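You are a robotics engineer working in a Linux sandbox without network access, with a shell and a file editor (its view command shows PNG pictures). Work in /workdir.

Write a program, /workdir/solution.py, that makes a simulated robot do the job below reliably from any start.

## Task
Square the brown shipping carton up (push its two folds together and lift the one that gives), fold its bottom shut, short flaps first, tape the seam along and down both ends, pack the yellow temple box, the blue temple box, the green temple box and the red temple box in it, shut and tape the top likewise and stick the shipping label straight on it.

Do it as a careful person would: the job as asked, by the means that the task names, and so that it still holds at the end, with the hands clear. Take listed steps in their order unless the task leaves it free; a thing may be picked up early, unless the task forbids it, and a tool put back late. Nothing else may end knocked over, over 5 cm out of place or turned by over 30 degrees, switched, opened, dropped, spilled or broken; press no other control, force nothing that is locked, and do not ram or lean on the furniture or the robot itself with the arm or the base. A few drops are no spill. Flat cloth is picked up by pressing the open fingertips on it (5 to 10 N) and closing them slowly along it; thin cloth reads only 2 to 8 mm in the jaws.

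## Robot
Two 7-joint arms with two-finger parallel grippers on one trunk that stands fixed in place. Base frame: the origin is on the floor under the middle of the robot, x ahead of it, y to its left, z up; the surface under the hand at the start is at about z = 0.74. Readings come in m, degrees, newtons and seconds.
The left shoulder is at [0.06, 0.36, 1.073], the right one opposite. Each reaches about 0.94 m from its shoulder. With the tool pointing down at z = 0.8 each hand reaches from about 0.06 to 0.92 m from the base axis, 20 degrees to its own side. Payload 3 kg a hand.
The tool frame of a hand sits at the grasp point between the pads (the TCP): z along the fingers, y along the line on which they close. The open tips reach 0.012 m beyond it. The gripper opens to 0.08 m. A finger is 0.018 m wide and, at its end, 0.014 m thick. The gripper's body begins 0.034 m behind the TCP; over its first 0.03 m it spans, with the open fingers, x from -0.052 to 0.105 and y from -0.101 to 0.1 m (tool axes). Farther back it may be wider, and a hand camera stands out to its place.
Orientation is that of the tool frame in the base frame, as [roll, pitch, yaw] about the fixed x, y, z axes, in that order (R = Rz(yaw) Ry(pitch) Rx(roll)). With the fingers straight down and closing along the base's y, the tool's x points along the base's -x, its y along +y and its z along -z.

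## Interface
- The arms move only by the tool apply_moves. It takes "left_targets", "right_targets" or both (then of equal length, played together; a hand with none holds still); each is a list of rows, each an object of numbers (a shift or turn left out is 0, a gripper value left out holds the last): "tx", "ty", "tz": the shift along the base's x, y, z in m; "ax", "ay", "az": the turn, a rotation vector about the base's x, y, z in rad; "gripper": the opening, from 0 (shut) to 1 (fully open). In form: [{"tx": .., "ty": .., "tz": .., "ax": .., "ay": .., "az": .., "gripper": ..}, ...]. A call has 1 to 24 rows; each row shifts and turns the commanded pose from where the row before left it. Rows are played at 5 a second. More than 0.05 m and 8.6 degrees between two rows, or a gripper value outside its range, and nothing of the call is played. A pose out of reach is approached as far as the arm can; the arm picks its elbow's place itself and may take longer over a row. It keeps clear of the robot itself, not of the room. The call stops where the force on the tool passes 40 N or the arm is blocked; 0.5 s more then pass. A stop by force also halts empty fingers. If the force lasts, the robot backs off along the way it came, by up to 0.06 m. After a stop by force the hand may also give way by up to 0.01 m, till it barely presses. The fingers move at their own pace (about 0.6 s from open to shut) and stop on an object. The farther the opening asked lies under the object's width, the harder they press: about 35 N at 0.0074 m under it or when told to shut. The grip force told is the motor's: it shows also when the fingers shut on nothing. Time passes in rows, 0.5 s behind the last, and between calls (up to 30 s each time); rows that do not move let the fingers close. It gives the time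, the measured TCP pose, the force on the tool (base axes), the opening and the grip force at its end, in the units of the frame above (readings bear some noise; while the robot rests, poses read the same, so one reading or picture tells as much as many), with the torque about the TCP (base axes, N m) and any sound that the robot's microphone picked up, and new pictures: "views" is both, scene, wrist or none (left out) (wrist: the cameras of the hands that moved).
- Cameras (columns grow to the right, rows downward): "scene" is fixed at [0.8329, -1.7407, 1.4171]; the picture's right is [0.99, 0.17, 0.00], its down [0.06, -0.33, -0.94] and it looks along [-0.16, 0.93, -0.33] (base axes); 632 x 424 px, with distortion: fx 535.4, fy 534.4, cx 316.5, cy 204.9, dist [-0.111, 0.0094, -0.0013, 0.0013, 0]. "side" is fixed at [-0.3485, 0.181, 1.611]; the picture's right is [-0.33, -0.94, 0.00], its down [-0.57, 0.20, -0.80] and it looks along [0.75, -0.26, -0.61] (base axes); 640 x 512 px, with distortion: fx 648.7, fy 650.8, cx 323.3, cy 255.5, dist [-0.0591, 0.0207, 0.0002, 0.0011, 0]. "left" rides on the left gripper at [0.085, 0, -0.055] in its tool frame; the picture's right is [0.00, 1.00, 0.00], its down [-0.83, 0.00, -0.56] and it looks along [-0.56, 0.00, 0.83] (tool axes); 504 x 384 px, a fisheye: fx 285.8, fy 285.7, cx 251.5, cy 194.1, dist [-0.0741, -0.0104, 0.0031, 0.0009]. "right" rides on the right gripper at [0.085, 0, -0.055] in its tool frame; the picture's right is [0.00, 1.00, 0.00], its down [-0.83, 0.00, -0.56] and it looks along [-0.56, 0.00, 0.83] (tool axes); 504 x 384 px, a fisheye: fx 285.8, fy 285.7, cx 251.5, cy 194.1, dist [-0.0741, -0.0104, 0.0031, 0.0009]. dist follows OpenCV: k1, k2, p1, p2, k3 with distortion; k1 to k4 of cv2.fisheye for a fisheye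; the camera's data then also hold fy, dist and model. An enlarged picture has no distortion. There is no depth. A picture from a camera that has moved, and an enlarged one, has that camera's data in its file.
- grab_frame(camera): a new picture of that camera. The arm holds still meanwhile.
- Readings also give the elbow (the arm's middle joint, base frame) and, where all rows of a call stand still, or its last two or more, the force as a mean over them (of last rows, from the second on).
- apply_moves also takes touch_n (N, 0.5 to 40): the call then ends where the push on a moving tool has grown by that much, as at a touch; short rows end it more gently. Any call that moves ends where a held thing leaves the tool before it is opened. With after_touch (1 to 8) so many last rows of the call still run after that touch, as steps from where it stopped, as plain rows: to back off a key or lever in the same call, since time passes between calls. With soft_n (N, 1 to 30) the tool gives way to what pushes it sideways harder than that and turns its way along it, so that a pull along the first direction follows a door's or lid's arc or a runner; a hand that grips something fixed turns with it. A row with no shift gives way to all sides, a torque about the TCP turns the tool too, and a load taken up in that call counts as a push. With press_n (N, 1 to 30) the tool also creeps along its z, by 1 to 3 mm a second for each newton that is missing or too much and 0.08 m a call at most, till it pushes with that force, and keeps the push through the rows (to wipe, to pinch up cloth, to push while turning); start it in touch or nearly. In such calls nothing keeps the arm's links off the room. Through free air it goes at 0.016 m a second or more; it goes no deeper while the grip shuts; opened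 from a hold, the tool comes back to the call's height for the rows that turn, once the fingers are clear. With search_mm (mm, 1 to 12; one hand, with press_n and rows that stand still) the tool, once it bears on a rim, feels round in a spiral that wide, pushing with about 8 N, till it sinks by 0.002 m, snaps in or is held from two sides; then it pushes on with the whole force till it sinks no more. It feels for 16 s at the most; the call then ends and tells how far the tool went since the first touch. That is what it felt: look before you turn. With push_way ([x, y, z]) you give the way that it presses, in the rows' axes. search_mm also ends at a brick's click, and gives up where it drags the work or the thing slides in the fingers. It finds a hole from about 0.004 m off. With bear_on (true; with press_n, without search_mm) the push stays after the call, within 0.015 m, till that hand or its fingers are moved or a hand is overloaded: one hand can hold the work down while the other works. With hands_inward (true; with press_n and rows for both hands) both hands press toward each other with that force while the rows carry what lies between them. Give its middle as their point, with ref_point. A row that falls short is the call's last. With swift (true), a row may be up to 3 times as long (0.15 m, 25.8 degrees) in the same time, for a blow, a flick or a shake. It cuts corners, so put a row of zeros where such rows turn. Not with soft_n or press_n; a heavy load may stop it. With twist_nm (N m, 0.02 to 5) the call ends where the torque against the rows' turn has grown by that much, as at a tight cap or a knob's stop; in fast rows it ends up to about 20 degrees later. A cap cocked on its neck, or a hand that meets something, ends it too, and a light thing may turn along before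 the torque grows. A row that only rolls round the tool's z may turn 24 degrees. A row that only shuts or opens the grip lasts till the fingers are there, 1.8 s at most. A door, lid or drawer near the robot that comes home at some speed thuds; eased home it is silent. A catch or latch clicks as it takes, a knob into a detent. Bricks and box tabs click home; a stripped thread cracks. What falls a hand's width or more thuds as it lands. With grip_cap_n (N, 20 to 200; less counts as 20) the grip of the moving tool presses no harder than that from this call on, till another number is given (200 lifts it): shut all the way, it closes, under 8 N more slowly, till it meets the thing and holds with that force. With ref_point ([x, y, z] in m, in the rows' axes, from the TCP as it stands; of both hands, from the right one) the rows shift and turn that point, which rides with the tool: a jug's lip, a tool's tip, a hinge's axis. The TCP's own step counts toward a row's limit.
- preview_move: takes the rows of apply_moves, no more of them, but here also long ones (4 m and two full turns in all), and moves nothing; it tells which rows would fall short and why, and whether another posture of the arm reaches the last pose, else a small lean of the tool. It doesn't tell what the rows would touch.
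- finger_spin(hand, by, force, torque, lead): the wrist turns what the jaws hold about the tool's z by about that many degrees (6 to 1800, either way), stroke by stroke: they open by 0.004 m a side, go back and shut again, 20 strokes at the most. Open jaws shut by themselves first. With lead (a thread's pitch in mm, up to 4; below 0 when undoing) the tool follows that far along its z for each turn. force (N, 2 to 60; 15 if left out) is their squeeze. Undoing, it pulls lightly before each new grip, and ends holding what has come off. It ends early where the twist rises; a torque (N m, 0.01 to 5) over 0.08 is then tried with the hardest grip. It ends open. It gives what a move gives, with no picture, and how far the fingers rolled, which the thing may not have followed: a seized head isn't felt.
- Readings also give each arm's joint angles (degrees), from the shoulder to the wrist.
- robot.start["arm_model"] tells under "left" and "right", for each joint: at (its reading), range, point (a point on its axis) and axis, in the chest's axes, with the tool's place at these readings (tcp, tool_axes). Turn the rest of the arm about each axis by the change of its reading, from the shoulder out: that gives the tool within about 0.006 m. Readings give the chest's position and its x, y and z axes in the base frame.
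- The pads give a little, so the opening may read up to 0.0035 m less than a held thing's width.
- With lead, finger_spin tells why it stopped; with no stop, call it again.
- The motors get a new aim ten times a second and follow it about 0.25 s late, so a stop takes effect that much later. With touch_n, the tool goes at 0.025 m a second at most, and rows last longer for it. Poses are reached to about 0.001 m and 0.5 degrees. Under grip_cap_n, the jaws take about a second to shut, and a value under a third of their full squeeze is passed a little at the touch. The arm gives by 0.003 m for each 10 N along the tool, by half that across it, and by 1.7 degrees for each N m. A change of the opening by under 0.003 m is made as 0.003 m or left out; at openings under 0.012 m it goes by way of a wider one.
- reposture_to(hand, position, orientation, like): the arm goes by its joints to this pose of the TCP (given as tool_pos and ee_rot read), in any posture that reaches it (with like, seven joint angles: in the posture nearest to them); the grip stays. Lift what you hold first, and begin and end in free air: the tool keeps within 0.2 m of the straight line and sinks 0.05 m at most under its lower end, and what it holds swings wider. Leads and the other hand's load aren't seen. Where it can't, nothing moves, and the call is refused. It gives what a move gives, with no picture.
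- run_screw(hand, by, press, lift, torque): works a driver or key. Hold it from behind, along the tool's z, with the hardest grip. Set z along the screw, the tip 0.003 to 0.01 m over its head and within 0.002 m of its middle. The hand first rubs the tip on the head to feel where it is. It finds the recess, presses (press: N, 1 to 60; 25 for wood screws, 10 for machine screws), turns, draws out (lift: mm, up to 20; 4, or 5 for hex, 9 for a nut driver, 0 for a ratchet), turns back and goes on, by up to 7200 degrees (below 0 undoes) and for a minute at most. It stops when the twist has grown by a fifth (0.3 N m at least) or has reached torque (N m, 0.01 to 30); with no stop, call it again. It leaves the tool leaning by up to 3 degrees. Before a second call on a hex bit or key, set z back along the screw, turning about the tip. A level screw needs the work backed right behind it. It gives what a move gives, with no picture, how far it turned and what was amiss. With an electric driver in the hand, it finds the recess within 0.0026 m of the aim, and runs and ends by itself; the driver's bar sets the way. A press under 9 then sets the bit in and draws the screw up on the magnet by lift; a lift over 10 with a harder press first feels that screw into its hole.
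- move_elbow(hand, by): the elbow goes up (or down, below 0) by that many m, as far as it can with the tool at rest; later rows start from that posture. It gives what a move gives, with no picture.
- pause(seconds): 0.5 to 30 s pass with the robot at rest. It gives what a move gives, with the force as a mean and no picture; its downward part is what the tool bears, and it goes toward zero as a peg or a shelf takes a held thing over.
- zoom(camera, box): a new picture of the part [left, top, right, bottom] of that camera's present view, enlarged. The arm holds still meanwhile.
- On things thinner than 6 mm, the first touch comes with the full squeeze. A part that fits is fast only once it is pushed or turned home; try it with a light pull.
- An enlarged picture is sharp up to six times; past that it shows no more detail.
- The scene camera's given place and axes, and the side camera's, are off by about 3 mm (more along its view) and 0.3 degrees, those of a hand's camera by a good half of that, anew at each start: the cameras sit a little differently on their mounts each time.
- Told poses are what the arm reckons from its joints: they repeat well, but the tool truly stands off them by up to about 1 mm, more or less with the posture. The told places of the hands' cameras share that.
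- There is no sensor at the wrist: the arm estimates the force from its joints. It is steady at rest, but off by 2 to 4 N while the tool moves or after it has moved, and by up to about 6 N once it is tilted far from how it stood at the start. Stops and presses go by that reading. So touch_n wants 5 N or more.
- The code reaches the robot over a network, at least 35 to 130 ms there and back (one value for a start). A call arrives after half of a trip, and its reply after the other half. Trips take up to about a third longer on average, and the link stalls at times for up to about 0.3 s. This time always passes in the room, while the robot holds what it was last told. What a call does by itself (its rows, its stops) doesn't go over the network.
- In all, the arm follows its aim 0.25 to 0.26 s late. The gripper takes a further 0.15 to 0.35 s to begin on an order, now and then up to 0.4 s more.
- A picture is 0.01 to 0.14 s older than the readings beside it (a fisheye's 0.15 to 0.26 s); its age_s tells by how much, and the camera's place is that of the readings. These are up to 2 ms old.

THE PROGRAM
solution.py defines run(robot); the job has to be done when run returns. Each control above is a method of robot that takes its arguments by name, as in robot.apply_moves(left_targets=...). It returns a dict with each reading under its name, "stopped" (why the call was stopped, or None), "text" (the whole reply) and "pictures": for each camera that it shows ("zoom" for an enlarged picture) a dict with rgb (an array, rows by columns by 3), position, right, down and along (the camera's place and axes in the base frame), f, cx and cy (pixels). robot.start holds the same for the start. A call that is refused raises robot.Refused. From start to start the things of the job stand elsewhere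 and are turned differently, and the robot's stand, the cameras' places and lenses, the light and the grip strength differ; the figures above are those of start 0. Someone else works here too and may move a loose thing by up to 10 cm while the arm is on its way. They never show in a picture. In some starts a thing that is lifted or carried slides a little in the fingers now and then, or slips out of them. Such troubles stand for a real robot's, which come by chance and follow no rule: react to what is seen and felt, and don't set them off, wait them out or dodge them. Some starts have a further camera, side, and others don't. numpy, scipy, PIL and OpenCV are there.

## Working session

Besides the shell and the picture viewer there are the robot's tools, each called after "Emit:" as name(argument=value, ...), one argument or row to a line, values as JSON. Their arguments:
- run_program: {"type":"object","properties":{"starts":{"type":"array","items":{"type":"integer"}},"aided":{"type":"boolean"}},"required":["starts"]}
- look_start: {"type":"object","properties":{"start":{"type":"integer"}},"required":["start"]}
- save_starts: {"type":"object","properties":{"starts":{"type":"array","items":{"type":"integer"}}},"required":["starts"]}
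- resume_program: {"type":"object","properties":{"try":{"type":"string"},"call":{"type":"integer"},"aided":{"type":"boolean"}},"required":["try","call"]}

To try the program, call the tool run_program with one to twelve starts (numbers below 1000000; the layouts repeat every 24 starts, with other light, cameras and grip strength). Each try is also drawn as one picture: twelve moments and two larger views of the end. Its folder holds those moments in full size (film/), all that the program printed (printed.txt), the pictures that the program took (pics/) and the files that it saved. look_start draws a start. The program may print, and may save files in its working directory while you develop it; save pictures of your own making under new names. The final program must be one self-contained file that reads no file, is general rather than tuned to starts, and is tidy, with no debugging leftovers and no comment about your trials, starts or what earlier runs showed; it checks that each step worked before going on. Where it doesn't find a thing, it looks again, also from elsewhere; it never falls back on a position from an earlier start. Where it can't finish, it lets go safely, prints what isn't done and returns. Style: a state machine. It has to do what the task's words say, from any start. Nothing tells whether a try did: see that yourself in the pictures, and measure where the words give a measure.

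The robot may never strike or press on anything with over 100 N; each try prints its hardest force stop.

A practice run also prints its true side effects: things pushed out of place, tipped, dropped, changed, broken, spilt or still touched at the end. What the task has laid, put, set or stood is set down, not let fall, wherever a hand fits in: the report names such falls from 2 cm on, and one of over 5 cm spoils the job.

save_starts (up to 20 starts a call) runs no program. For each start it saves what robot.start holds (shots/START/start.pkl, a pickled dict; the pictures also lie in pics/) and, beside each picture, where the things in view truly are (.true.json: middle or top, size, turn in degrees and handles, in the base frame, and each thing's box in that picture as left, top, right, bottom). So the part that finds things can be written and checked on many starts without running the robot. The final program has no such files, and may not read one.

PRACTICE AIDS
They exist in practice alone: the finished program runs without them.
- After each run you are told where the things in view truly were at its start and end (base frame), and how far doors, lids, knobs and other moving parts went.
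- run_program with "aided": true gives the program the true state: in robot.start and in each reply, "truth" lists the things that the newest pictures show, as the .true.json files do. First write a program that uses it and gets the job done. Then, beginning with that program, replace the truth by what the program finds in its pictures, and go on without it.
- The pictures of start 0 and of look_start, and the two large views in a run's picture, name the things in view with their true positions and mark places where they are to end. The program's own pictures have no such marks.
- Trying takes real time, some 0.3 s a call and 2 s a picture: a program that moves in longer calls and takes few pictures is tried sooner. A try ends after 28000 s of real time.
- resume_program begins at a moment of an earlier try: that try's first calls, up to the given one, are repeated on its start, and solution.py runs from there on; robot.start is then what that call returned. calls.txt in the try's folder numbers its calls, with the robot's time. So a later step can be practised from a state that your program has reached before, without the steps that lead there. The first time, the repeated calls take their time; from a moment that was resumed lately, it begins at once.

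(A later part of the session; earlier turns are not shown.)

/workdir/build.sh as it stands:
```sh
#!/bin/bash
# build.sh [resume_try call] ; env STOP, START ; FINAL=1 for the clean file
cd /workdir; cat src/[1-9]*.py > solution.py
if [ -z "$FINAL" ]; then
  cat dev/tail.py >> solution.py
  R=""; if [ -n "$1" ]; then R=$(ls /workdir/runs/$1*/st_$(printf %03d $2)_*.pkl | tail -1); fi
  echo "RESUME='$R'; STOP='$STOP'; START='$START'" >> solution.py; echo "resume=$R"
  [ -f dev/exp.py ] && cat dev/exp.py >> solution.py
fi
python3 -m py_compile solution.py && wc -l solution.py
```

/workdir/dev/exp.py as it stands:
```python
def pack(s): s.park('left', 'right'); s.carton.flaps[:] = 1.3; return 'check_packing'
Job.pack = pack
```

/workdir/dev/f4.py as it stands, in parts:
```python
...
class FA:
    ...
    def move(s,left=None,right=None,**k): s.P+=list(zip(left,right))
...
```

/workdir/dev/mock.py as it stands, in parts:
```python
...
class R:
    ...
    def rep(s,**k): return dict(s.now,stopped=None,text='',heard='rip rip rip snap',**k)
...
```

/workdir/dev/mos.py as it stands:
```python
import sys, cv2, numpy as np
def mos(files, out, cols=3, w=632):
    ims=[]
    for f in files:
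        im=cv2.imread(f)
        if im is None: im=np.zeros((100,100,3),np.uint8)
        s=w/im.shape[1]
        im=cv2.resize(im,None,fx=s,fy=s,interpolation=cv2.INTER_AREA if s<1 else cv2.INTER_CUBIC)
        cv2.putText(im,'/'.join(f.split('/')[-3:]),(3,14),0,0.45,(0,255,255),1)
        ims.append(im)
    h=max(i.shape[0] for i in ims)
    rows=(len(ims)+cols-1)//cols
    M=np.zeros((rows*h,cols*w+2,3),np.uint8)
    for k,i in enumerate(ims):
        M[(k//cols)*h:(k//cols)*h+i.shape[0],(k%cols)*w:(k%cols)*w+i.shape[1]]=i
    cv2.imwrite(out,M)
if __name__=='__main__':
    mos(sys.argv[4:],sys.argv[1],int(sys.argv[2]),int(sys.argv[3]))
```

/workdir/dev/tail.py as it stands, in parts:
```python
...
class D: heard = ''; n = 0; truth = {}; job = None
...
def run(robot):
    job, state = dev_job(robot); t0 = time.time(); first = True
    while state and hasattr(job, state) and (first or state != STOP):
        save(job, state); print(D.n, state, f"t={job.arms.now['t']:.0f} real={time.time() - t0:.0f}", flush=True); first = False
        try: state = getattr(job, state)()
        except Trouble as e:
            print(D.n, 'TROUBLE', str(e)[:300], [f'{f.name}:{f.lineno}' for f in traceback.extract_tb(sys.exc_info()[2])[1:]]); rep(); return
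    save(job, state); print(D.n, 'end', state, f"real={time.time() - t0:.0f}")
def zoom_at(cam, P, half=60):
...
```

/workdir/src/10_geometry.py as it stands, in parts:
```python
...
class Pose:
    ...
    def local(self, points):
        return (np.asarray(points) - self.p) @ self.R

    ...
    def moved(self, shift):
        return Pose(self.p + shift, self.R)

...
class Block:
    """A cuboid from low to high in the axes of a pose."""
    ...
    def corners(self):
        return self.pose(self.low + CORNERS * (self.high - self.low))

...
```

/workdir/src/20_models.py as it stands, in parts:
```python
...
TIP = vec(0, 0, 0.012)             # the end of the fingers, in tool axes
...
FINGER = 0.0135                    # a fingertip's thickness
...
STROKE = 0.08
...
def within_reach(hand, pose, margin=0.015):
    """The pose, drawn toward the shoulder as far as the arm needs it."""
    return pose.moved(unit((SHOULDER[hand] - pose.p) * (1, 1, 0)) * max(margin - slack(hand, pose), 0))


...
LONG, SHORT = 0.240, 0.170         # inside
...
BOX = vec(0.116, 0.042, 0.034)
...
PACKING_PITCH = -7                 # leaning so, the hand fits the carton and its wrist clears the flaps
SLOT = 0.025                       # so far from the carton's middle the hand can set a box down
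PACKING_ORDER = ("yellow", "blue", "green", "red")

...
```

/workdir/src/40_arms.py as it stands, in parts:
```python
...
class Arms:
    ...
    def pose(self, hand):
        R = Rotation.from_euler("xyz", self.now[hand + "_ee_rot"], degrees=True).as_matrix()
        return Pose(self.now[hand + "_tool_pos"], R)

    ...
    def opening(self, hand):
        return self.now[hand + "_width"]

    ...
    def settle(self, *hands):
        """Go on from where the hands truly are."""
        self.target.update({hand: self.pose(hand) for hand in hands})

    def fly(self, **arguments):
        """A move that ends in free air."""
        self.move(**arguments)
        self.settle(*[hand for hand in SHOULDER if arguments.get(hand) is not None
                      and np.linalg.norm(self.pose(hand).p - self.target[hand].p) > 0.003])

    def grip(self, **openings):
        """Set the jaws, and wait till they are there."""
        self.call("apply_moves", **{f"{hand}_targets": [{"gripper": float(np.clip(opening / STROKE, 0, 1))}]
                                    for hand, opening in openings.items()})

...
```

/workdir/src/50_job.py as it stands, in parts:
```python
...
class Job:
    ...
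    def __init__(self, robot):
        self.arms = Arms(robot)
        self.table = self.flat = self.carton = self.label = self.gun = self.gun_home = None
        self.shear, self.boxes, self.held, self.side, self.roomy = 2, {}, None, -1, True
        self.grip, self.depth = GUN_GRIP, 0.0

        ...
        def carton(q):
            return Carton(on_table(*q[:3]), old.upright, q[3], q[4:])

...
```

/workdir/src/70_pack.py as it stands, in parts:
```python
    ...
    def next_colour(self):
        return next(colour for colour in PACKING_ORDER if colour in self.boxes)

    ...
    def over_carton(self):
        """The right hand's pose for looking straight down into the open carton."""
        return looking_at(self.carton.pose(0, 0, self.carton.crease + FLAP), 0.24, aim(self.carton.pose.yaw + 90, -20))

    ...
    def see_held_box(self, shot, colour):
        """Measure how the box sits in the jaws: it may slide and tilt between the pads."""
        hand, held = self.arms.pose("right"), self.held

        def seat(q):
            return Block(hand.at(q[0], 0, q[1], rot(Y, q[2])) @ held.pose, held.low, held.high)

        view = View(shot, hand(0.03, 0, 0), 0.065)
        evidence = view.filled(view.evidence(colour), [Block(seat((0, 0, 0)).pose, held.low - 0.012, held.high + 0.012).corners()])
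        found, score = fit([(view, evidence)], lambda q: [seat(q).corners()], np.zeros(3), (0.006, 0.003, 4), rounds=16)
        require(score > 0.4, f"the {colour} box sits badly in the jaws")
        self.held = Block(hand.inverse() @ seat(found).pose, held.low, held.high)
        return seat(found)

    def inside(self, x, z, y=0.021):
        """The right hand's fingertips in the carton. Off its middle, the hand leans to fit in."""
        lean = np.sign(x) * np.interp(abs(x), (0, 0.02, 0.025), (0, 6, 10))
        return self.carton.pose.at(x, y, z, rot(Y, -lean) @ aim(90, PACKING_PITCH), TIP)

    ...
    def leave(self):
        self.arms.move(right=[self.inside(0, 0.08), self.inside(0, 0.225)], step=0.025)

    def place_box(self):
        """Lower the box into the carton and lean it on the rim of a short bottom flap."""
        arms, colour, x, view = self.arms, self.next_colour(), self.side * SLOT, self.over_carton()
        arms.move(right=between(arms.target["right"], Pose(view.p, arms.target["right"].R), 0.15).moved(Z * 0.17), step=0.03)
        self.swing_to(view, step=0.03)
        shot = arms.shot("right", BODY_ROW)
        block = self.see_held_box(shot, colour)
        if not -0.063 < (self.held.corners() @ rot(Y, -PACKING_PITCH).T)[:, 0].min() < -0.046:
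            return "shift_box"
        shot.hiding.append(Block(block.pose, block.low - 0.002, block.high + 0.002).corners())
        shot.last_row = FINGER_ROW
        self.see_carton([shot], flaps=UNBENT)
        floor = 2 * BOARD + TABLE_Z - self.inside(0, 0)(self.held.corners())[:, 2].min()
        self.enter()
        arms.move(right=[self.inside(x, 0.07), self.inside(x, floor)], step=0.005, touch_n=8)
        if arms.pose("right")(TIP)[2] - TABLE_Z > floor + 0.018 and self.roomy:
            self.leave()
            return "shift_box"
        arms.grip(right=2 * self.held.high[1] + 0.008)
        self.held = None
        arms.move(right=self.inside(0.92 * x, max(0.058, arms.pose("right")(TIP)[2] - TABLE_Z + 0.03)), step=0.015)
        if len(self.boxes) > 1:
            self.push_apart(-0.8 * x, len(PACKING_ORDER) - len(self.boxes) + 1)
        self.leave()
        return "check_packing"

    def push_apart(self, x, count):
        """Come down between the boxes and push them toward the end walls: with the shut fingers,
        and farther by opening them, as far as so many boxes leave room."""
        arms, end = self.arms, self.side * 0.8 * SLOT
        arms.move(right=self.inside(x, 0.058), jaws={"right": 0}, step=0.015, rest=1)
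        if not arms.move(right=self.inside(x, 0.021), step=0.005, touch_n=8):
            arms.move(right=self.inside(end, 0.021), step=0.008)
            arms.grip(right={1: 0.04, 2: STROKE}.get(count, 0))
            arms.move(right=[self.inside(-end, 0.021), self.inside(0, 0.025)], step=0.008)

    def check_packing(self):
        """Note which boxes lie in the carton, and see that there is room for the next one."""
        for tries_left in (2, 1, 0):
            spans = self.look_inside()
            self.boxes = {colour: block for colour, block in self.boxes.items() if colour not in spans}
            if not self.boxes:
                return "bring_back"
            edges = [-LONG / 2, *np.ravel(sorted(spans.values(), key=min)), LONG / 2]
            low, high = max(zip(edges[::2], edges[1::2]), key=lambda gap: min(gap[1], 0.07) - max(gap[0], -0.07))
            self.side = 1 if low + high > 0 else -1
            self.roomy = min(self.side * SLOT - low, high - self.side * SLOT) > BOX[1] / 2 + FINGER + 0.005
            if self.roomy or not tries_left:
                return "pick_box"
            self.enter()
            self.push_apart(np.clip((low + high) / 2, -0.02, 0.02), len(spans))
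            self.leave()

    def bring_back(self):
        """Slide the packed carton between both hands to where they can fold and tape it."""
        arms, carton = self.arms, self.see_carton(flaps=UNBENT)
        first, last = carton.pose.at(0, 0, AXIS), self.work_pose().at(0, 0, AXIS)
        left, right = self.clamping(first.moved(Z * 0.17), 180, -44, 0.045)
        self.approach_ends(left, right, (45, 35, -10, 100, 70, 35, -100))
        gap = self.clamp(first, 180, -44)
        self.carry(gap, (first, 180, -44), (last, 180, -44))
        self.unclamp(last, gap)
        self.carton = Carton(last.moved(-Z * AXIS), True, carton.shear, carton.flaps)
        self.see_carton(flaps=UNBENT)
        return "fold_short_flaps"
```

Emit:
resume_program(
  try="056_start4",
  call=170,
  aided=true,
)

```text
start 4: the program ran to its end; ended at 447 s after 39 calls; force stops 0; side effects: none; picture: runs/061_start4/film.png
truly, at the start (base frame, m): brown shipping carton middle [0.63, -0.195, 0.742], turned -51.0 degrees; yellow temple box middle [0.438, -0.14, 0.757], turned 46.0 degrees; brown shipping carton inside top [0.595, -0.223, 0.828], turned -51.0 degrees; blue temple box middle [0.366, -0.04, 0.757], turned 153.0 degrees; green temple box middle [0.527, -0.033, 0.757], turned 39.0 degrees; red temple box middle [0.476, 0.018, 0.757], turned -125.0 degrees; shipping label middle [0.616, 0.08, 0.815], turned -42.0 degrees; brown shipping carton front bottom flap middle [0.556, -0.254, 0.742], turned to 0.0 degrees (shut 90.0, open 0.0); brown shipping carton left bottom flap middle [0.538, -0.224, 0.749], turned to 0.0 degrees (shut 90.0, open 0.0); brown shipping carton back bottom flap middle [0.663, -0.386, 0.752], turned to 0.0 degrees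 (shut 90.0, open 0.0); brown shipping carton right bottom flap middle [0.688, -0.411, 0.745], turned to -0.0 degrees (shut 90.0, open 0.0); label feeder middle [0.633, 0.099, 0.777], turned -42.0 degrees; brown shipping carton left wall middle [0.608, -0.168, 0.749], turned to 2.0 degrees (shut 90.0, open 0.0); brown shipping carton back wall middle [0.736, -0.328, 0.752], turned to 178.0 degrees (shut 90.0, open 0.0); brown shipping carton right wall middle [0.758, -0.355, 0.745], turned to 2.0 degrees (shut 90.0, open 0.0); brown shipping carton left top flap middle [0.678, -0.111, 0.749], turned to 0.0 degrees (shut 90.0, open 0.0)
truly, at the end (base frame, m): brown shipping carton middle [0.747, -0.298, 0.792], turned -82.0 degrees; yellow temple box middle [0.673, -0.262, 0.764], turned 10.0 degrees; brown shipping carton inside top [0.661, -0.31, 0.748], turned -82.0 degrees; blue temple box middle [0.479, -0.121, 0.757], turned 125.0 degrees; green temple box middle [0.527, -0.033, 0.757], turned 39.0 degrees; red temple box middle [0.476, 0.018, 0.757], turned -125.0 degrees; shipping label middle [0.616, 0.08, 0.815], turned -42.0 degrees; brown shipping carton left top flap middle [0.643, -0.192, 0.882], turned to -1.0 degrees (shut 90.0, open 0.0); brown shipping carton back top flap middle [0.577, -0.329, 0.886], turned to 1.0 degrees (shut 90.0, open 0.0); brown shipping carton left wall middle [0.644, -0.193, 0.792], turned to 87.8 degrees (shut 90.0, open 0.0); brown shipping carton back wall middle [0.576, -0.329, 0.792], turned to 92.2 degrees (shut 90.0, open 0.0); brown shipping carton front top flap middle [0.748, -0.298, 0.886], turned to -0.8 degrees (shut 90.0, open 0.0); brown shipping carton left bottom flap middle [0.651, -0.236, 0.746],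 turned to 89.8 degrees (shut 90.0, open 0.0); brown shipping carton back bottom flap middle [0.619, -0.323, 0.742], turned to 90.0 degrees (shut 90.0, open 0.0); brown shipping carton right top flap middle [0.68, -0.434, 0.882], turned to 0.6 degrees (shut 90.0, open 0.0); label feeder middle [0.633, 0.099, 0.777], turned -42.0 degrees
truly, parts that move: brown shipping carton front bottom flap turns from 90 (shut) to 0 (open) degrees: 0 at the start, 0 to 90.2 on the way, 90.1 at the end; brown shipping carton left bottom flap turns from 90 (shut) to 0 (open) degrees: 0 at the start, 0 to 89.9 on the way, 89.8 at the end; brown shipping carton back bottom flap turns from 90 (shut) to 0 (open) degrees: 0 at the start, 0 to 90 on the way, 90 at the end; brown shipping carton right bottom flap turns from 90 (shut) to 0 (open) degrees: -0 at the start, -0 to 89.9 on the way, 89.8 at the end; brown shipping carton left wall turns from 90 (shut) to 0 (open) degrees: 2 at the start, 2 to 87.8 on the way, 87.8 at the end; brown shipping carton back wall turns from 90 (shut) to 0 (open) degrees: 178 at the start, 92.2 to 178 on the way, 92.2 at the end; brown shipping carton right wall turns from 90 (shut) to 0 (open) degrees: 2 at the start, 2 to 87.8 on the way, 87.8 at the end; brown shipping carton left top flap turns from 90 (shut) to 0 (open) degrees: 0 at the start, -1 to 0 on the way, -1 at the end
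170 pack t=361 real=0
172 check_packing t=366 real=4
  174 see d[2 -1] y-80.6 sh92 fl[1 1 2 1] s0.70 err[1 -1] -0.4 Kb90 Fb90 Lw88 Rb90 
  174 inside  | true 
174 pick_box t=368 real=8
  176 boxes y[0 0]-0 b[1 -1]-1 r[1 0]1
  178 boxes y[0 -0]-0 b[-0 -2]-0
182 place_box t=385 real=24
  185 held c[1 -0 12] tilt6 s0.84 w42 true[0 -0 11]
  185 see d[0 0] y-80.5 sh92 fl[2 1 1 1] s0.72 err[1 -2] -0.5 Kb90 Fb90 Lb90 Lw88 
197 check_packing t=420 real=62
  199 see d[-6 4] y-81.6 sh92 fl[1 2 2 1] s0.64 err[1 -1] -0.4 Fb90 Lw88 Rb90 
  199 inside y[-73 -26] | true y[-49 18 24]2
199 pick_box t=422 real=67
  201 boxes b[-0 -1]-1 g[1 1]1 r[0 1]0
  203 boxes b[-1 -2]-0 r[1 -0]0
207 place_box t=443 real=86
209 TROUBLE stopped in row 6 (right hand): the held thing left the tool; the commanded pose is now the measured one ['place_box:1393', 'swing_to:1249', 'fly:632', 'move:622']
  209  Kb90 Fb90 Lb90 Lw88  l[-620 -275 400] F[0 -1 -2] w80 e0 r[-197 -139 304] F[0 2 4] w18 e0
```

```bash
cd /workdir; sed -n '14,40p' runs/061_start4/log.txt | cut -c1-170; sed -n '186,197p' runs/061_start4/calls.txt | cut -c1-220
```

```text
184 apply_moves t=390.1 r[720 -310 1090] F[3 -0 0] w42.0 q[-0 39 9 57 -6 105 -2]  
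185 grab_frame t=None   
186 apply_moves t=394.1 r[677 -317 982] F[2 -2 -0] w42.0 q[-7 21 12 102 -5 64 -2]  
187 apply_moves t=399.5 r[688 -315 872] F[2 -2 -0] w42.0 q[-5 32 11 103 -8 53 -0]  
188 apply_moves t=401.1 r[683 -317 852] F[2 -1 1] w42.0 q[-5 33 10 104 -8 50 -0]  
189 apply_moves t=405.4 r[679 -294 778] F[2 -1 -0] w42.0 q[-9 43 14 102 -1 44 -7]  
190 apply_moves t=406.9 r[679 -293 778] F[2 -1 3] w50.0 q[-9 43 14 102 -1 44 -7]  
191 apply_moves t=408.1 r[678 -296 810] F[2 1 3] w50.0 q[-8 38 14 104 -2 47 -6]  
192 apply_moves t=410.1 r[686 -335 811] F[0 0 3] w0.0 q[-1 38 5 104 -14 46 4]  
193 apply_moves t=412.3 r[686 -334 774] F[1 0 3] w0.0 q[-0 42 4 102 -14 43 5]  
194 apply_moves t=413.9 r[680 -298 774] F[4 -1 2] w0.0 q[-7 43 12 102 -5 44 -4]  
195 apply_moves t=415.3 r[680 -298 774] F[2 -1 2] w40.1 q[-7 43 12 102 -5 44 -4]  
196 apply_moves t=417.5 r[683 -316 778] F[2 -3 3] w39.7 q[-3 42 8 103 -9 44 1]  
197 apply_moves t=420.0 r[683 -316 978] F[2 1 2] w40.1 q[-4 22 10 101 -5 64 -2]  
198 apply_moves t=422.2 r[721 -311 1090] F[2 -1 3] w40.1 q[-0 38 9 57 -7 104 -2]  
199 grab_frame t=None   
200 apply_moves t=429.2 r[363 -46 997] F[1 -1 5] w80.0 q[14 -13 32 141 8 55 -6]  
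201 grab_frame t=None   
202 apply_moves t=434.6 r[365 -40 868] F[2 0 3] w80.0 q[19 5 27 149 -21 26 -88]  
203 grab_frame t=None   
204 apply_moves t=438.0 r[364 -40 798] F[2 -0 3] w54.0 q[24 18 18 146 -42 18 -72]  
205 apply_moves t=439.9 r[364 -41 769] F[0 -1 4] w54.0 q[28 23 13 144 -49 16 -66]  
206 apply_moves t=441.6 r[364 -40 768] F[-0 -1 6] w42.0 q[28 23 13 144 -49 16 -66]  
207 apply_moves t=443.0 r[364 -41 818] F[3 -1 -0] w42.0 q[21 14 22 147 -36 21 -77]  
208 apply_moves t=445.2 r[418 -80 1028] F[0 -2 -2] w42.0 q[16 -16 23 142 -0 49 -114]  
209 apply_moves t=446.9 r[496 -138 1044] F[2 0 4] w18.1 q[7 -9 20 133 -0 55 -87] thud stopped in row 6 (right hand): the held thing left the tool; the commanded pose is n
186 394.1 s apply_moves
187 399.5 s apply_moves
188 401.1 s apply_moves
189 405.4 s apply_moves
190 406.9 s apply_moves
191 408.1 s apply_moves
192 410.1 s apply_moves
193 412.3 s apply_moves
194 413.9 s apply_moves
195 415.3 s apply_moves
196 417.5 s apply_moves
197 420.0 s apply_moves
```

View /workdir/runs/061_start4/film.png

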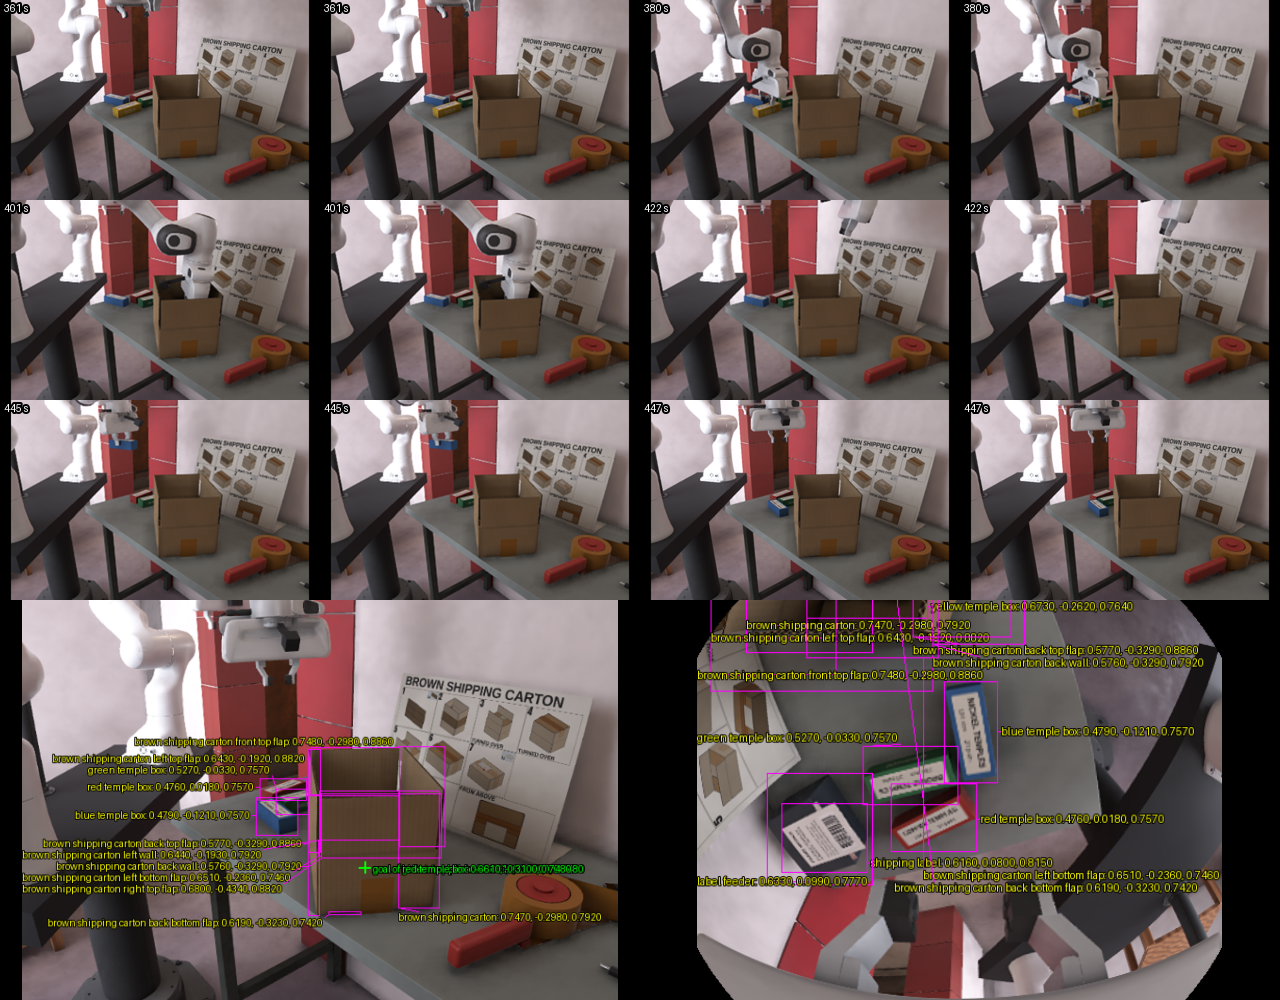

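```bash
cd /workdir; python3 - <<'EOF'
p='src/70_pack.py'; s=open(p).read()
s=s.replace('''            arms.grip(right={1: 0.04, 2: STROKE}.get(count, 0))''','''            arms.grip(right=STROKE * (count < 3))''')
s=s.replace('''    def bring_back(self):''','''    def recover_packing(self):
        """Draw the hand up; a box that it still holds is set down and taken anew."""
        arms, hand = self.arms, self.arms.pose("right")
        arms.settle("right")
        holds = self.held and abs(arms.opening("right") - 2 * self.held.high[1]) < 0.006
        tip = self.carton.pose.local(hand(TIP))
        if np.all(np.abs(tip) < (LONG / 2, SHORT / 2, 0.2)):
            self.leave()
        else:
            arms.fly(right=within_reach("right", hand.moved(Z * max(0.24 - tip[2], 0))), step=0.025)
        if holds:
            return "shift_box"
        self.held = None
        return "check_packing"

    def bring_back(self):''')
open(p,'w').write(s)
open('src/90_run.py','w').write('''

# ---------------------------------------------------------------- the state machine

RECOVERY = dict.fromkeys(("check_packing", "pick_box", "shift_box", "place_box", "recover_packing"), "recover_packing")
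''')
p='dev/tail.py'; s=open(p).read()
s=s.replace("rep(); return\n","rep()\n            D.trouble = getattr(D, 'trouble', 0) + 1\n            if state not in RECOVERY or D.trouble > 3: return\n            state = RECOVERY[state]\n")
open(p,'w').write(s)
EOF
STOP=fold_short_flaps ./build.sh 056 170 && timeout 100 python3 dev/mock.py | grep -v '^  [0-9]' | tail -3
```

```text
resume=/workdir/runs/056_start4/st_170_pack.pkl
1610 solution.py
267 check_packing t=170 real=2
269 bring_back t=172 real=2
284 end fold_short_flaps real=2
```

Emit:
resume_program(
  try="056_start4",
  call=170,
  aided=true,
)

```text
start 4: the program ran to its end; ended at 739 s after 178 calls; force stops 0; side effects: ship red is still touched; picture: runs/062_start4/film.png
truly, at the start (base frame, m): brown shipping carton middle [0.63, -0.195, 0.742], turned -51.0 degrees; yellow temple box middle [0.438, -0.14, 0.757], turned 46.0 degrees; brown shipping carton inside top [0.595, -0.223, 0.828], turned -51.0 degrees; blue temple box middle [0.366, -0.04, 0.757], turned 153.0 degrees; green temple box middle [0.527, -0.033, 0.757], turned 39.0 degrees; red temple box middle [0.476, 0.018, 0.757], turned -125.0 degrees; shipping label middle [0.616, 0.08, 0.815], turned -42.0 degrees; brown shipping carton front bottom flap middle [0.556, -0.254, 0.742], turned to 0.0 degrees (shut 90.0, open 0.0); brown shipping carton left bottom flap middle [0.538, -0.224, 0.749], turned to 0.0 degrees (shut 90.0, open 0.0); brown shipping carton back bottom flap middle [0.663, -0.386, 0.752], turned to 0.0 degrees (shut 90.0, open 0.0); brown shipping carton right bottom flap middle [0.688, -0.411, 0.745], turned to -0.0 degrees (shut 90.0, open 0.0); label feeder middle [0.633, 0.099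, 0.777], turned -42.0 degrees; brown shipping carton left wall middle [0.608, -0.168, 0.749], turned to 2.0 degrees (shut 90.0, open 0.0); brown shipping carton back wall middle [0.736, -0.328, 0.752], turned to 178.0 degrees (shut 90.0, open 0.0); brown shipping carton right wall middle [0.758, -0.355, 0.745], turned to 2.0 degrees (shut 90.0, open 0.0); brown shipping carton left top flap middle [0.678, -0.111, 0.749], turned to 0.0 degrees (shut 90.0, open 0.0)
truly, at the end (base frame, m): brown shipping carton middle [0.751, -0.305, 0.792], turned -82.0 degrees; yellow temple box middle [0.668, -0.219, 0.764], turned 10.0 degrees; brown shipping carton inside top [0.665, -0.317, 0.748], turned -82.0 degrees; blue temple box middle [0.697, -0.397, 0.764], turned 7.0 degrees; green temple box middle [0.678, -0.26, 0.764], turned 10.0 degrees; red temple box middle [0.722, -0.313, 1.075], turned -173.0 degrees; shipping label middle [0.616, 0.08, 0.815], turned -42.0 degrees; brown shipping carton front top flap middle [0.752, -0.305, 0.886], turned to -1.5 degrees (shut 90.0, open 0.0); brown shipping carton right top flap middle [0.682, -0.44, 0.882], turned to 0.6 degrees (shut 90.0, open 0.0); brown shipping carton left top flap middle [0.649, -0.198, 0.882], turned to -1.0 degrees (shut 90.0, open 0.0); brown shipping carton back top flap middle [0.581, -0.334, 0.886], turned to 1.0 degrees (shut 90.0, open 0.0); brown shipping carton right wall middle [0.681, -0.441, 0.792], turned to 87.8 degrees (shut 90.0, open 0.0); brown shipping carton left wall middle [0.649, -0.199, 0.792], turned to 87.8 degrees (shut 90.0, open 0.0); brown shipping carton back wall middle [0.58, -0.334, 0.792], turned to 92.2 degrees (shut 90.0, open 0.0); brown shipping carton front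 bottom flap middle [0.708, -0.311, 0.742], turned to 90.0 degrees (shut 90.0, open 0.0); carton leaflet middle [0.88, -0.097, 0.888], turned -47.0 degrees
truly, parts that move: brown shipping carton front bottom flap turns from 90 (shut) to 0 (open) degrees: 0 at the start, 0 to 90.2 on the way, 90 at the end; brown shipping carton left bottom flap turns from 90 (shut) to 0 (open) degrees: 0 at the start, 0 to 89.9 on the way, 89.7 at the end; brown shipping carton back bottom flap turns from 90 (shut) to 0 (open) degrees: 0 at the start, 0 to 90 on the way, 90 at the end; brown shipping carton right bottom flap turns from 90 (shut) to 0 (open) degrees: -0 at the start, -0 to 89.9 on the way, 89.7 at the end; brown shipping carton left wall turns from 90 (shut) to 0 (open) degrees: 2 at the start, 2 to 87.8 on the way, 87.8 at the end; brown shipping carton back wall turns from 90 (shut) to 0 (open) degrees: 178 at the start, 92.2 to 178 on the way, 92.2 at the end; brown shipping carton right wall turns from 90 (shut) to 0 (open) degrees: 2 at the start, 2 to 87.8 on the way, 87.8 at the end; brown shipping carton left top flap turns from 90 (shut) to 0 (open) degrees: 0 at the start, -1 to 0 on the way, -1 at the end
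[-2 -1]0 r[1 -1]0
231 place_box t=498 real=140
  234 held c[2 0 11] tilt7 s0.81 w42 true[3 -0 11]
  234 see d[0 1] y-82.1 sh92 fl[2 1 2 2] s0.71 err[1 -2] 0.1 Kb90 Fb90 Lb90 Lw88 
246 check_packing t=534 real=183
  248 see d[5 2] y-82.7 sh92 fl[2 1 2 2] s0.62 err[1 -1] -0.3 Fb90 Lb90 Lw88 
  248 inside y[-122 -73] b[57 102] | true y[-99 15 24]2 b[81 19 24]-0
248 pick_box t=536 real=187
  250 boxes g[1 0]0 r[1 0]1
  252 boxes g[0 -0]0 r[1 -0]0
256 place_box t=553 real=202
  259 held c[0 0 11] tilt7 s0.75 w42 true[1 -0 11]
  259 see d[-0 1] y-82.8 sh92 fl[2 1 2 2] s0.66 err[2 -2] -0.2 Kb90 Fb90 Lb90 Lw88 
271 check_packing t=587 real=237
  273 see d[-0 -1] y-82.7 sh92 fl[1 1 1 2] s0.61 err[2 -1] -0.3 Kb90 Fb90 Lw88 
  273 inside y[-122 -76] b[57 102] g[-75 -35] | true y[-98 15 24]2 b[82 19 24]-0 g[-56 19 24]3
  284 see d[1 0] y-82.5 sh92 fl[1 1 1 1] s0.62 err[1 -2] -0.5 Kb90 Fb90 Lw88 
  284 inside y[-122 -76] b[57 101] g[-75 -35] | true y[-99 15 24]3 b[81 20 24]-0 g[-57 20 24]3
  295 see d[0 1] y-82.6 sh92 fl[1 1 1 1] s0.61 err[0 -2] -0.4 Kb90 Fb90 Lw88 
  295 inside y[-123 -76] b[57 102] g[-75 -35] | true y[-99 14 24]3 b[81 19 24]-0 g[-57 19 24]3
295 pick_box t=635 real=279
  297 boxes r[1 -0]1
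  299 boxes r[0 -0]0
303 place_box t=650 real=292
  306 held c[1 0 11] tilt7 s0.23 w42 true[-0 0 13]
306 TROUBLE the red box sits badly in the jaws ['place_box:1395', 'hb:1598', 'see_held_box:1370', 'require:675']
  306  Kb90 Fb90 Lb90 Lw88  l[-621 -288 400] F[1 1 -2] w80 e1 r[2 61 351] F[2 1 -2] w42 e2
306 recover_packing t=656 real=299
307 shift_box t=657 real=300
313 check_packing t=670 real=315
  315 see d[-1 -0] y-82.6 sh92 fl[1 1 1 1] s0.61 err[1 -2] -0.4 Kb90 Fb90 Lb90 Lw88 
  315 inside y[-123 -76] b[57 102] g[-75 -35] | true y[-98 14 24]3 b[82 19 24]-0 g[-56 19 24]3
  326 see d[1 1] y-82.3 sh92 fl[1 1 1 1] s0.60 err[1 -2] 0.3 Kb90 Fb90 Lw88 
  326 inside y[-122 -76] b[57 102] g[-75 -35] | true y[-99 14 24]2 b[81 19 24]-1 g[-57 19 24]2
  337 see d[-0 -1] y-82.6 sh92 fl[1 1 1 1] s0.61 err[0 -1] 0.6 Kb90 Fb90 Lw88 
  337 inside y[-122 -76] b[57 101] g[-75 -35] | true y[-99 15 24]3 b[81 20 24]-0 g[-57 19 24]3
337 pick_box t=718 real=362
  339 boxes r[0 -0]0
  341 boxes r[-0 -0]0
345 place_box t=734 real=376
  348 held c[1 0 11] tilt7 s0.21 w42 true[-1 -0 16]
348 TROUBLE the red box sits badly in the jaws ['place_box:1395', 'hb:1598', 'see_held_box:1370', 'require:675']
  348  Kb90 Fb90 Lb90 Lw88  l[-621 -288 400] F[1 -0 -1] w80 e1 r[1 61 351] F[-0 1 -1] w42 e1
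```

```bash
cd /workdir/runs/062_start4; ls fit_306* ; ls pics | grep -v json | tr '\n' ' '; python3 ../../dev/mos.py /tmp/m.png 2 560 $(ls fit_306*|head -1) pics/306_right.png
```

```text
fit_306_094.jpg
212_right.png 216_right.png 218_right.png 221_right.png 229_right.png 231_right.png 234_right.png 241_right.png 256_right.png 259_right.png 261_right.png 269_right.png 272_right.png 274_right.png 281_right.png 297_right.png 299_right.png 301_right.png 308_right.png 323_right.png 335_right.png 347_right.png 349_right.png 351_right.png 358_right.png 368_right.png 379_right.png 391_right.png 393_right.png 395_right.png 402_right.png [ WARN:0@0.020] global loadsave.cpp:275 findDecoder imread_('pics/306_right.png'): can't open/read file: check file path/integrity
```

View /tmp/m.png

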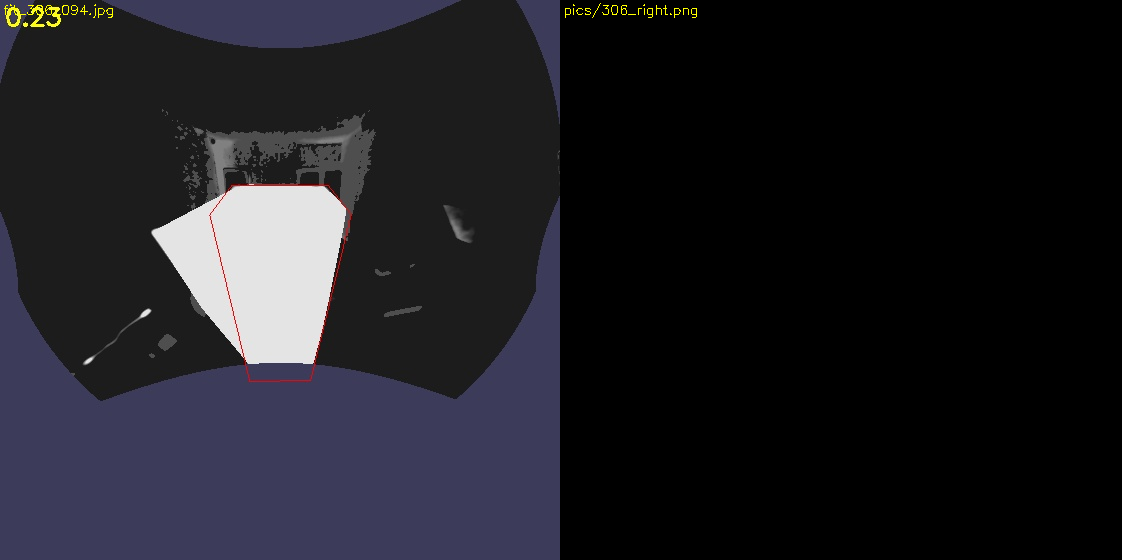

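```bash
cd /workdir; python3 - <<'EOF'
p='src/70_pack.py'; s=open(p).read()
s=s.replace("[Block(seat((0, 0, 0)).pose, held.low - 0.012, held.high + 0.012).corners()])","[seat((shift, 0, 0)).corners() for shift in (-0.006, 0.006)])")
s=s.replace("self.arms, self.next_colour(), self.side * SLOT, self.over_carton()","self.arms, self.next_colour(), self.slot, self.over_carton()")
s=s.replace("self.push_apart(-0.8 * x, len(PACKING_ORDER) - len(self.boxes) + 1)","self.push_apart(-0.02 * np.sign(x), len(PACKING_ORDER) - len(self.boxes) + 1)")
a=s.index('        arms, end = self.arms, self.side * 0.8 * SLOT'); b=s.index('    def check_packing')
s=s[:a]+'''        arms, end = self.arms, 0.02 * np.sign(self.slot)
        arms.move(right=self.inside(x, 0.058), jaws={"right": 0}, step=0.015, rest=1)
        if arms.move(right=self.inside(x, 0.021), step=0.005, touch_n=8):
            return
        arms.move(right=[self.inside(end, 0.021)] + [self.inside(-0.6 * end, 0.021)] * (count > 2), step=0.008)
        arms.grip(right=0.064 if count > 2 else STROKE)
        arms.move(right=self.inside(-0.6 * end if count > 2 else -end, 0.021), step=0.008)
        arms.move(right=self.inside(0, 0.025), jaws={"right": 0.02}, step=0.004)

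'''+s[b:]
s=s.replace('''            self.side = 1 if low + high > 0 else -1
            self.roomy = min(self.side * SLOT - low, high - self.side * SLOT) > BOX[1] / 2 + FINGER + 0.005
''','''            middle = (low + high) / 2
            offset = np.clip(max(-low, high) - 0.045, 0.018, 0.025) if len(self.boxes) > 1 else min(abs(middle), 0.025)
            self.slot = offset if middle > 0 else -offset
            self.roomy = min(self.slot - low, high - self.slot) > BOX[1] / 2 + FINGER + 0.004
''')
s=s.replace("self.push_apart(np.clip((low + high) / 2, -0.02, 0.02), len(spans))","self.push_apart(np.clip(middle, -0.02, 0.02), len(spans))")
open(p,'w').write(s)
p='src/20_models.py'; s=open(p).read()
s=s.replace("SLOT = 0.025                       # so far from the carton's middle the hand can set a box down\n","")
open(p,'w').write(s)
p='src/50_job.py'; s=open(p).read()
s=s.replace("self.side, self.roomy = 2, {}, None, -1, True","self.slot, self.roomy = 2, {}, None, 0.0, True")
open(p,'w').write(s)
EOF
ls runs/062_start4/st_*; STOP=take_gun ./build.sh 062 271 && timeout 100 python3 dev/mock.py | grep -v '^  [0-9]' | tail -3
```

```text
runs/062_start4/st_170_pack.pkl
runs/062_start4/st_172_check_packing.pkl
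runs/062_start4/st_174_pick_box.pkl
runs/062_start4/st_182_place_box.pkl
runs/062_start4/st_183_recover_packing.pkl
runs/062_start4/st_184_check_packing.pkl
runs/062_start4/st_186_pick_box.pkl
runs/062_start4/st_194_place_box.pkl
runs/062_start4/st_209_check_packing.pkl
runs/062_start4/st_211_pick_box.pkl
runs/062_start4/st_219_place_box.pkl
runs/062_start4/st_220_recover_packing.pkl
runs/062_start4/st_221_check_packing.pkl
runs/062_start4/st_223_pick_box.pkl
runs/062_start4/st_231_place_box.pkl
runs/062_start4/st_246_check_packing.pkl
runs/062_start4/st_248_pick_box.pkl
runs/062_start4/st_256_place_box.pkl
runs/062_start4/st_271_check_packing.pkl
runs/062_start4/st_295_pick_box.pkl
runs/062_start4/st_303_place_box.pkl
runs/062_start4/st_306_recover_packing.pkl
runs/062_start4/st_307_shift_box.pkl
runs/062_start4/st_313_check_packing.pkl
runs/062_start4/st_337_pick_box.pkl
runs/062_start4/st_345_place_box.pkl
resume=/workdir/runs/062_start4/st_271_check_packing.pkl
1613 solution.py
355 fold_short_flaps t=127 real=3
373 fold_long_flaps t=163 real=3
386 end take_gun real=3
```

Emit:
resume_program(
  try="062_start4",
  call=271,
  aided=true,
)

```text
start 4: the program ran to its end; ended at 843 s after 117 calls; force stops 0; side effects: ship carton back top is still touched; ship carton front top is still touched; ship yellow was dropped, not set down; yellow temple box was let fall 42 cm into its place; picture: runs/063_start4/film.png
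truly, at the start (base frame, m): brown shipping carton middle [0.63, -0.195, 0.742], turned -51.0 degrees; yellow temple box middle [0.438, -0.14, 0.757], turned 46.0 degrees; brown shipping carton inside top [0.595, -0.223, 0.828], turned -51.0 degrees; blue temple box middle [0.366, -0.04, 0.757], turned 153.0 degrees; green temple box middle [0.527, -0.033, 0.757], turned 39.0 degrees; red temple box middle [0.476, 0.018, 0.757], turned -125.0 degrees; shipping label middle [0.616, 0.08, 0.815], turned -42.0 degrees; brown shipping carton front bottom flap middle [0.556, -0.254, 0.742], turned to 0.0 degrees (shut 90.0, open 0.0); brown shipping carton left bottom flap middle [0.538, -0.224, 0.749], turned to 0.0 degrees (shut 90.0, open 0.0); brown shipping carton back bottom flap middle [0.663, -0.386, 0.752], turned to 0.0 degrees (shut 90.0, open 0.0); brown shipping carton right bottom flap middle [0.688, -0.411, 0.745], turned to -0.0 degrees (shut 90.0, open 0.0); label feeder middle [0.633, 0.099, 0.777], turned -42.0 degrees; brown shipping carton left wall middle [0.608, -0.168, 0.749], turned to 2.0 degrees (shut 90.0, open 0.0); brown shipping carton back wall middle [0.736, -0.328, 0.752], turned to 178.0 degrees (shut 90.0, open 0.0); brown shipping carton right wall middle [0.758, -0.355, 0.745], turned to 2.0 degrees (shut 90.0, open 0.0); brown shipping carton left top flap middle [0.678, -0.111, 0.749], turned to 0.0 degrees (shut 90.0, open 0.0)
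truly, at the end (base frame, m): brown shipping carton middle [0.668, -0.212, 0.792], turned -60.0 degrees; yellow temple box middle [0.554, -0.177, 0.764], turned -146.0 degrees; blue temple box middle [0.366, -0.04, 0.757], turned 153.0 degrees; green temple box middle [0.639, -0.296, 0.764], turned 26.0 degrees; red temple box middle [0.605, -0.233, 0.762], turned -150.0 degrees; shipping label middle [0.616, 0.08, 0.815], turned -42.0 degrees; brown shipping carton back top flap middle [0.558, -0.282, 0.843], turned to 90.3 degrees (shut 90.0, open 0.0); brown shipping carton front top flap middle [0.631, -0.234, 0.843], turned to 90.3 degrees (shut 90.0, open 0.0); brown shipping carton left top flap middle [0.557, -0.189, 0.839], turned to 90.0 degrees (shut 90.0, open 0.0); brown shipping carton right top flap middle [0.632, -0.327, 0.839], turned to 90.0 degrees (shut 90.0, open 0.0); brown shipping carton left wall middle [0.534, -0.152, 0.793], turned to 87.8 degrees (shut 90.0, open 0.0); brown shipping carton back wall middle [0.52, -0.304, 0.793], turned to 92.2 degrees (shut 90.0, open 0.0); brown shipping carton back bottom flap middle [0.558, -0.282, 0.742], turned to 89.9 degrees (shut 90.0, open 0.0); brown shipping carton front bottom flap middle [0.63, -0.234, 0.742], turned to 89.8 degrees (shut 90.0, open 0.0); brown shipping carton right wall middle [0.654, -0.364, 0.793], turned to 87.8 degrees (shut 90.0, open 0.0); brown shipping carton right bottom flap middle [0.632, -0.327, 0.746], turned to 89.7 degrees (shut 90.0, open 0.0)
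truly, parts that move: brown shipping carton front bottom flap turns from 90 (shut) to 0 (open) degrees: 0 at the start, 0 to 90.2 on the way, 89.8 at the end; brown shipping carton left bottom flap turns from 90 (shut) to 0 (open) degrees: 0 at the start, 0 to 89.9 on the way, 89.7 at the end; brown shipping carton back bottom flap turns from 90 (shut) to 0 (open) degrees: 0 at the start, 0 to 89.9 on the way, 89.9 at the end; brown shipping carton right bottom flap turns from 90 (shut) to 0 (open) degrees: -0 at the start, -0 to 89.9 on the way, 89.7 at the end; brown shipping carton left wall turns from 90 (shut) to 0 (open) degrees: 2 at the start, 2 to 87.8 on the way, 87.8 at the end; brown shipping carton back wall turns from 90 (shut) to 0 (open) degrees: 178 at the start, 92.2 to 178 on the way, 92.2 at the end; brown shipping carton right wall turns from 90 (shut) to 0 (open) degrees: 2 at the start, 2 to 87.8 on the way, 87.8 at the end; brown shipping carton left top flap turns from 90 (shut) to 0 (open) degrees: 0 at the start, -1.5 to 133.1 on the way, 90 at the end
271 check_packing t=592 real=0
  273 see d[0 5] y-80.5 sh92 fl[1 1 1 2] s0.67 err[1 -0] -0.5 Fb89 Lw88 
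  273 inside y[-44 6] | true y[-18 9 23]-5
  285 see d[-4 2] y-80.3 sh92 fl[1 1 1 2] s0.59 err[1 -2] 0.3 Kb90 Fb89 Lw88 
  285 inside y[-116 -64] | true y[-90 2 25]4
285 pick_box t=617 real=23
  287 boxes g[1 -1]1 r[1 -0]1
  289 boxes g[1 -0]0 r[1 -1]0
293 place_box t=634 real=39
  296 held c[1 -0 12] tilt7 s0.72 w42 true[0 -0 12]
  296 see d[0 -0] y-80.5 sh92 fl[1 1 1 2] s0.66 err[1 -2] 0.5 Kb90 Fb89 Lb90 Lw88 
309 check_packing t=670 real=76
  311 see d[4 3] y-80.0 sh92 fl[1 1 1 2] s0.57 err[1 -2] 0.0 Fb89 Lb90 Lw88 
  311 inside y[-115 -63] g[31 78] | true y[-90 3 25]5 g[56 19 25]-3
311 pick_box t=671 real=81
  313 boxes r[1 -0]1
  315 boxes r[1 -1]1
319 TROUBLE stopped in row 4 (right hand): the held thing left the tool; the commanded pose is now the measured one ['pick_box:1312', 'move:621']
  319  Kb90 Fb89 Lb90 Lw88  l[-633 -271 400] F[1 1 0] w80 e0 r[-366 -137 79] F[1 3 2] w32 e0
319 recover_packing t=686 real=94
320 check_packing t=688 real=95
  322 see d[-1 -0] y-79.9 sh92 fl[1 1 1 1] s0.62 err[2 -2] -0.1 Fb89 Lb90 Lw88 
  322 inside y[-115 -63] g[32 78] | true y[-89 3 25]5 g[57 19 25]-3
322 pick_box t=691 real=100
  324 boxes r[0 -0]1
  326 boxes r[-0 -1]0
330 place_box t=707 real=114
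  333 held c[1 -0 11] tilt6 s0.74 w42 true[1 -1 10]
  333 see d[0 0] y-79.9 sh92 fl[1 1 1 1] s0.67 err[1 -2] -0.1 Kb90 Fb89 Lb90 Lw88 
340 check_packing t=733 real=146
  342 see d[0 -1] y-79.6 sh92 fl[1 1 1 1] s0.67 err[1 -1] -0.4 Kb90 Fb89 Lw88 
  342 inside y[-116 -63] g[31 79] r[-38 5] | true y[-90 4 25]5 g[56 19 25]-3 r[-17 20 23]-0
342 bring_back t=734 real=150
  345 see d[-1 -0] y-79.7 sh93 fl[1 1 1 1] s0.70 err[3 -1] -0.3 Kb90 Lw88 Rb90 
  360 see d[0 3] y-61.6 sh93 fl[1 1 1 1] s0.65 err[3 -1] -0.4 Kb90 Lb90 Lw88 Rb90 
360 fold_short_flaps t=768 real=185
  369 see d[0 2] y-61.3 sh93 fl[-0 72 2 3] s0.72 err[3 -2] 0.3 Kb90 Lb90 Lw88 Rt68 
  378 see d[1 -0] y-61.0 sh92 fl[-1 72 2 72] s0.62 err[2 -2] 0.0 Kb90 Lb90 Lt69 Lw88 Rt55 
378 fold_long_flaps t=812 real=226
388 TROUBLE left hand out of reach, approached as far as the arm can: row 6 (row 6: the arm would meet the other arm; short by 0.007 m and 1.0 degrees) ['fold_long_flaps:945', 'move:621']
  388  Kb90 Kt90 Fb90 Ft90 Lb90 Lt90 Lw88 Rt90  l[-104 7 149] F[1 -0 -0] w48 e0 r[11 0 117] F[3 -4 10] w0 e2
```

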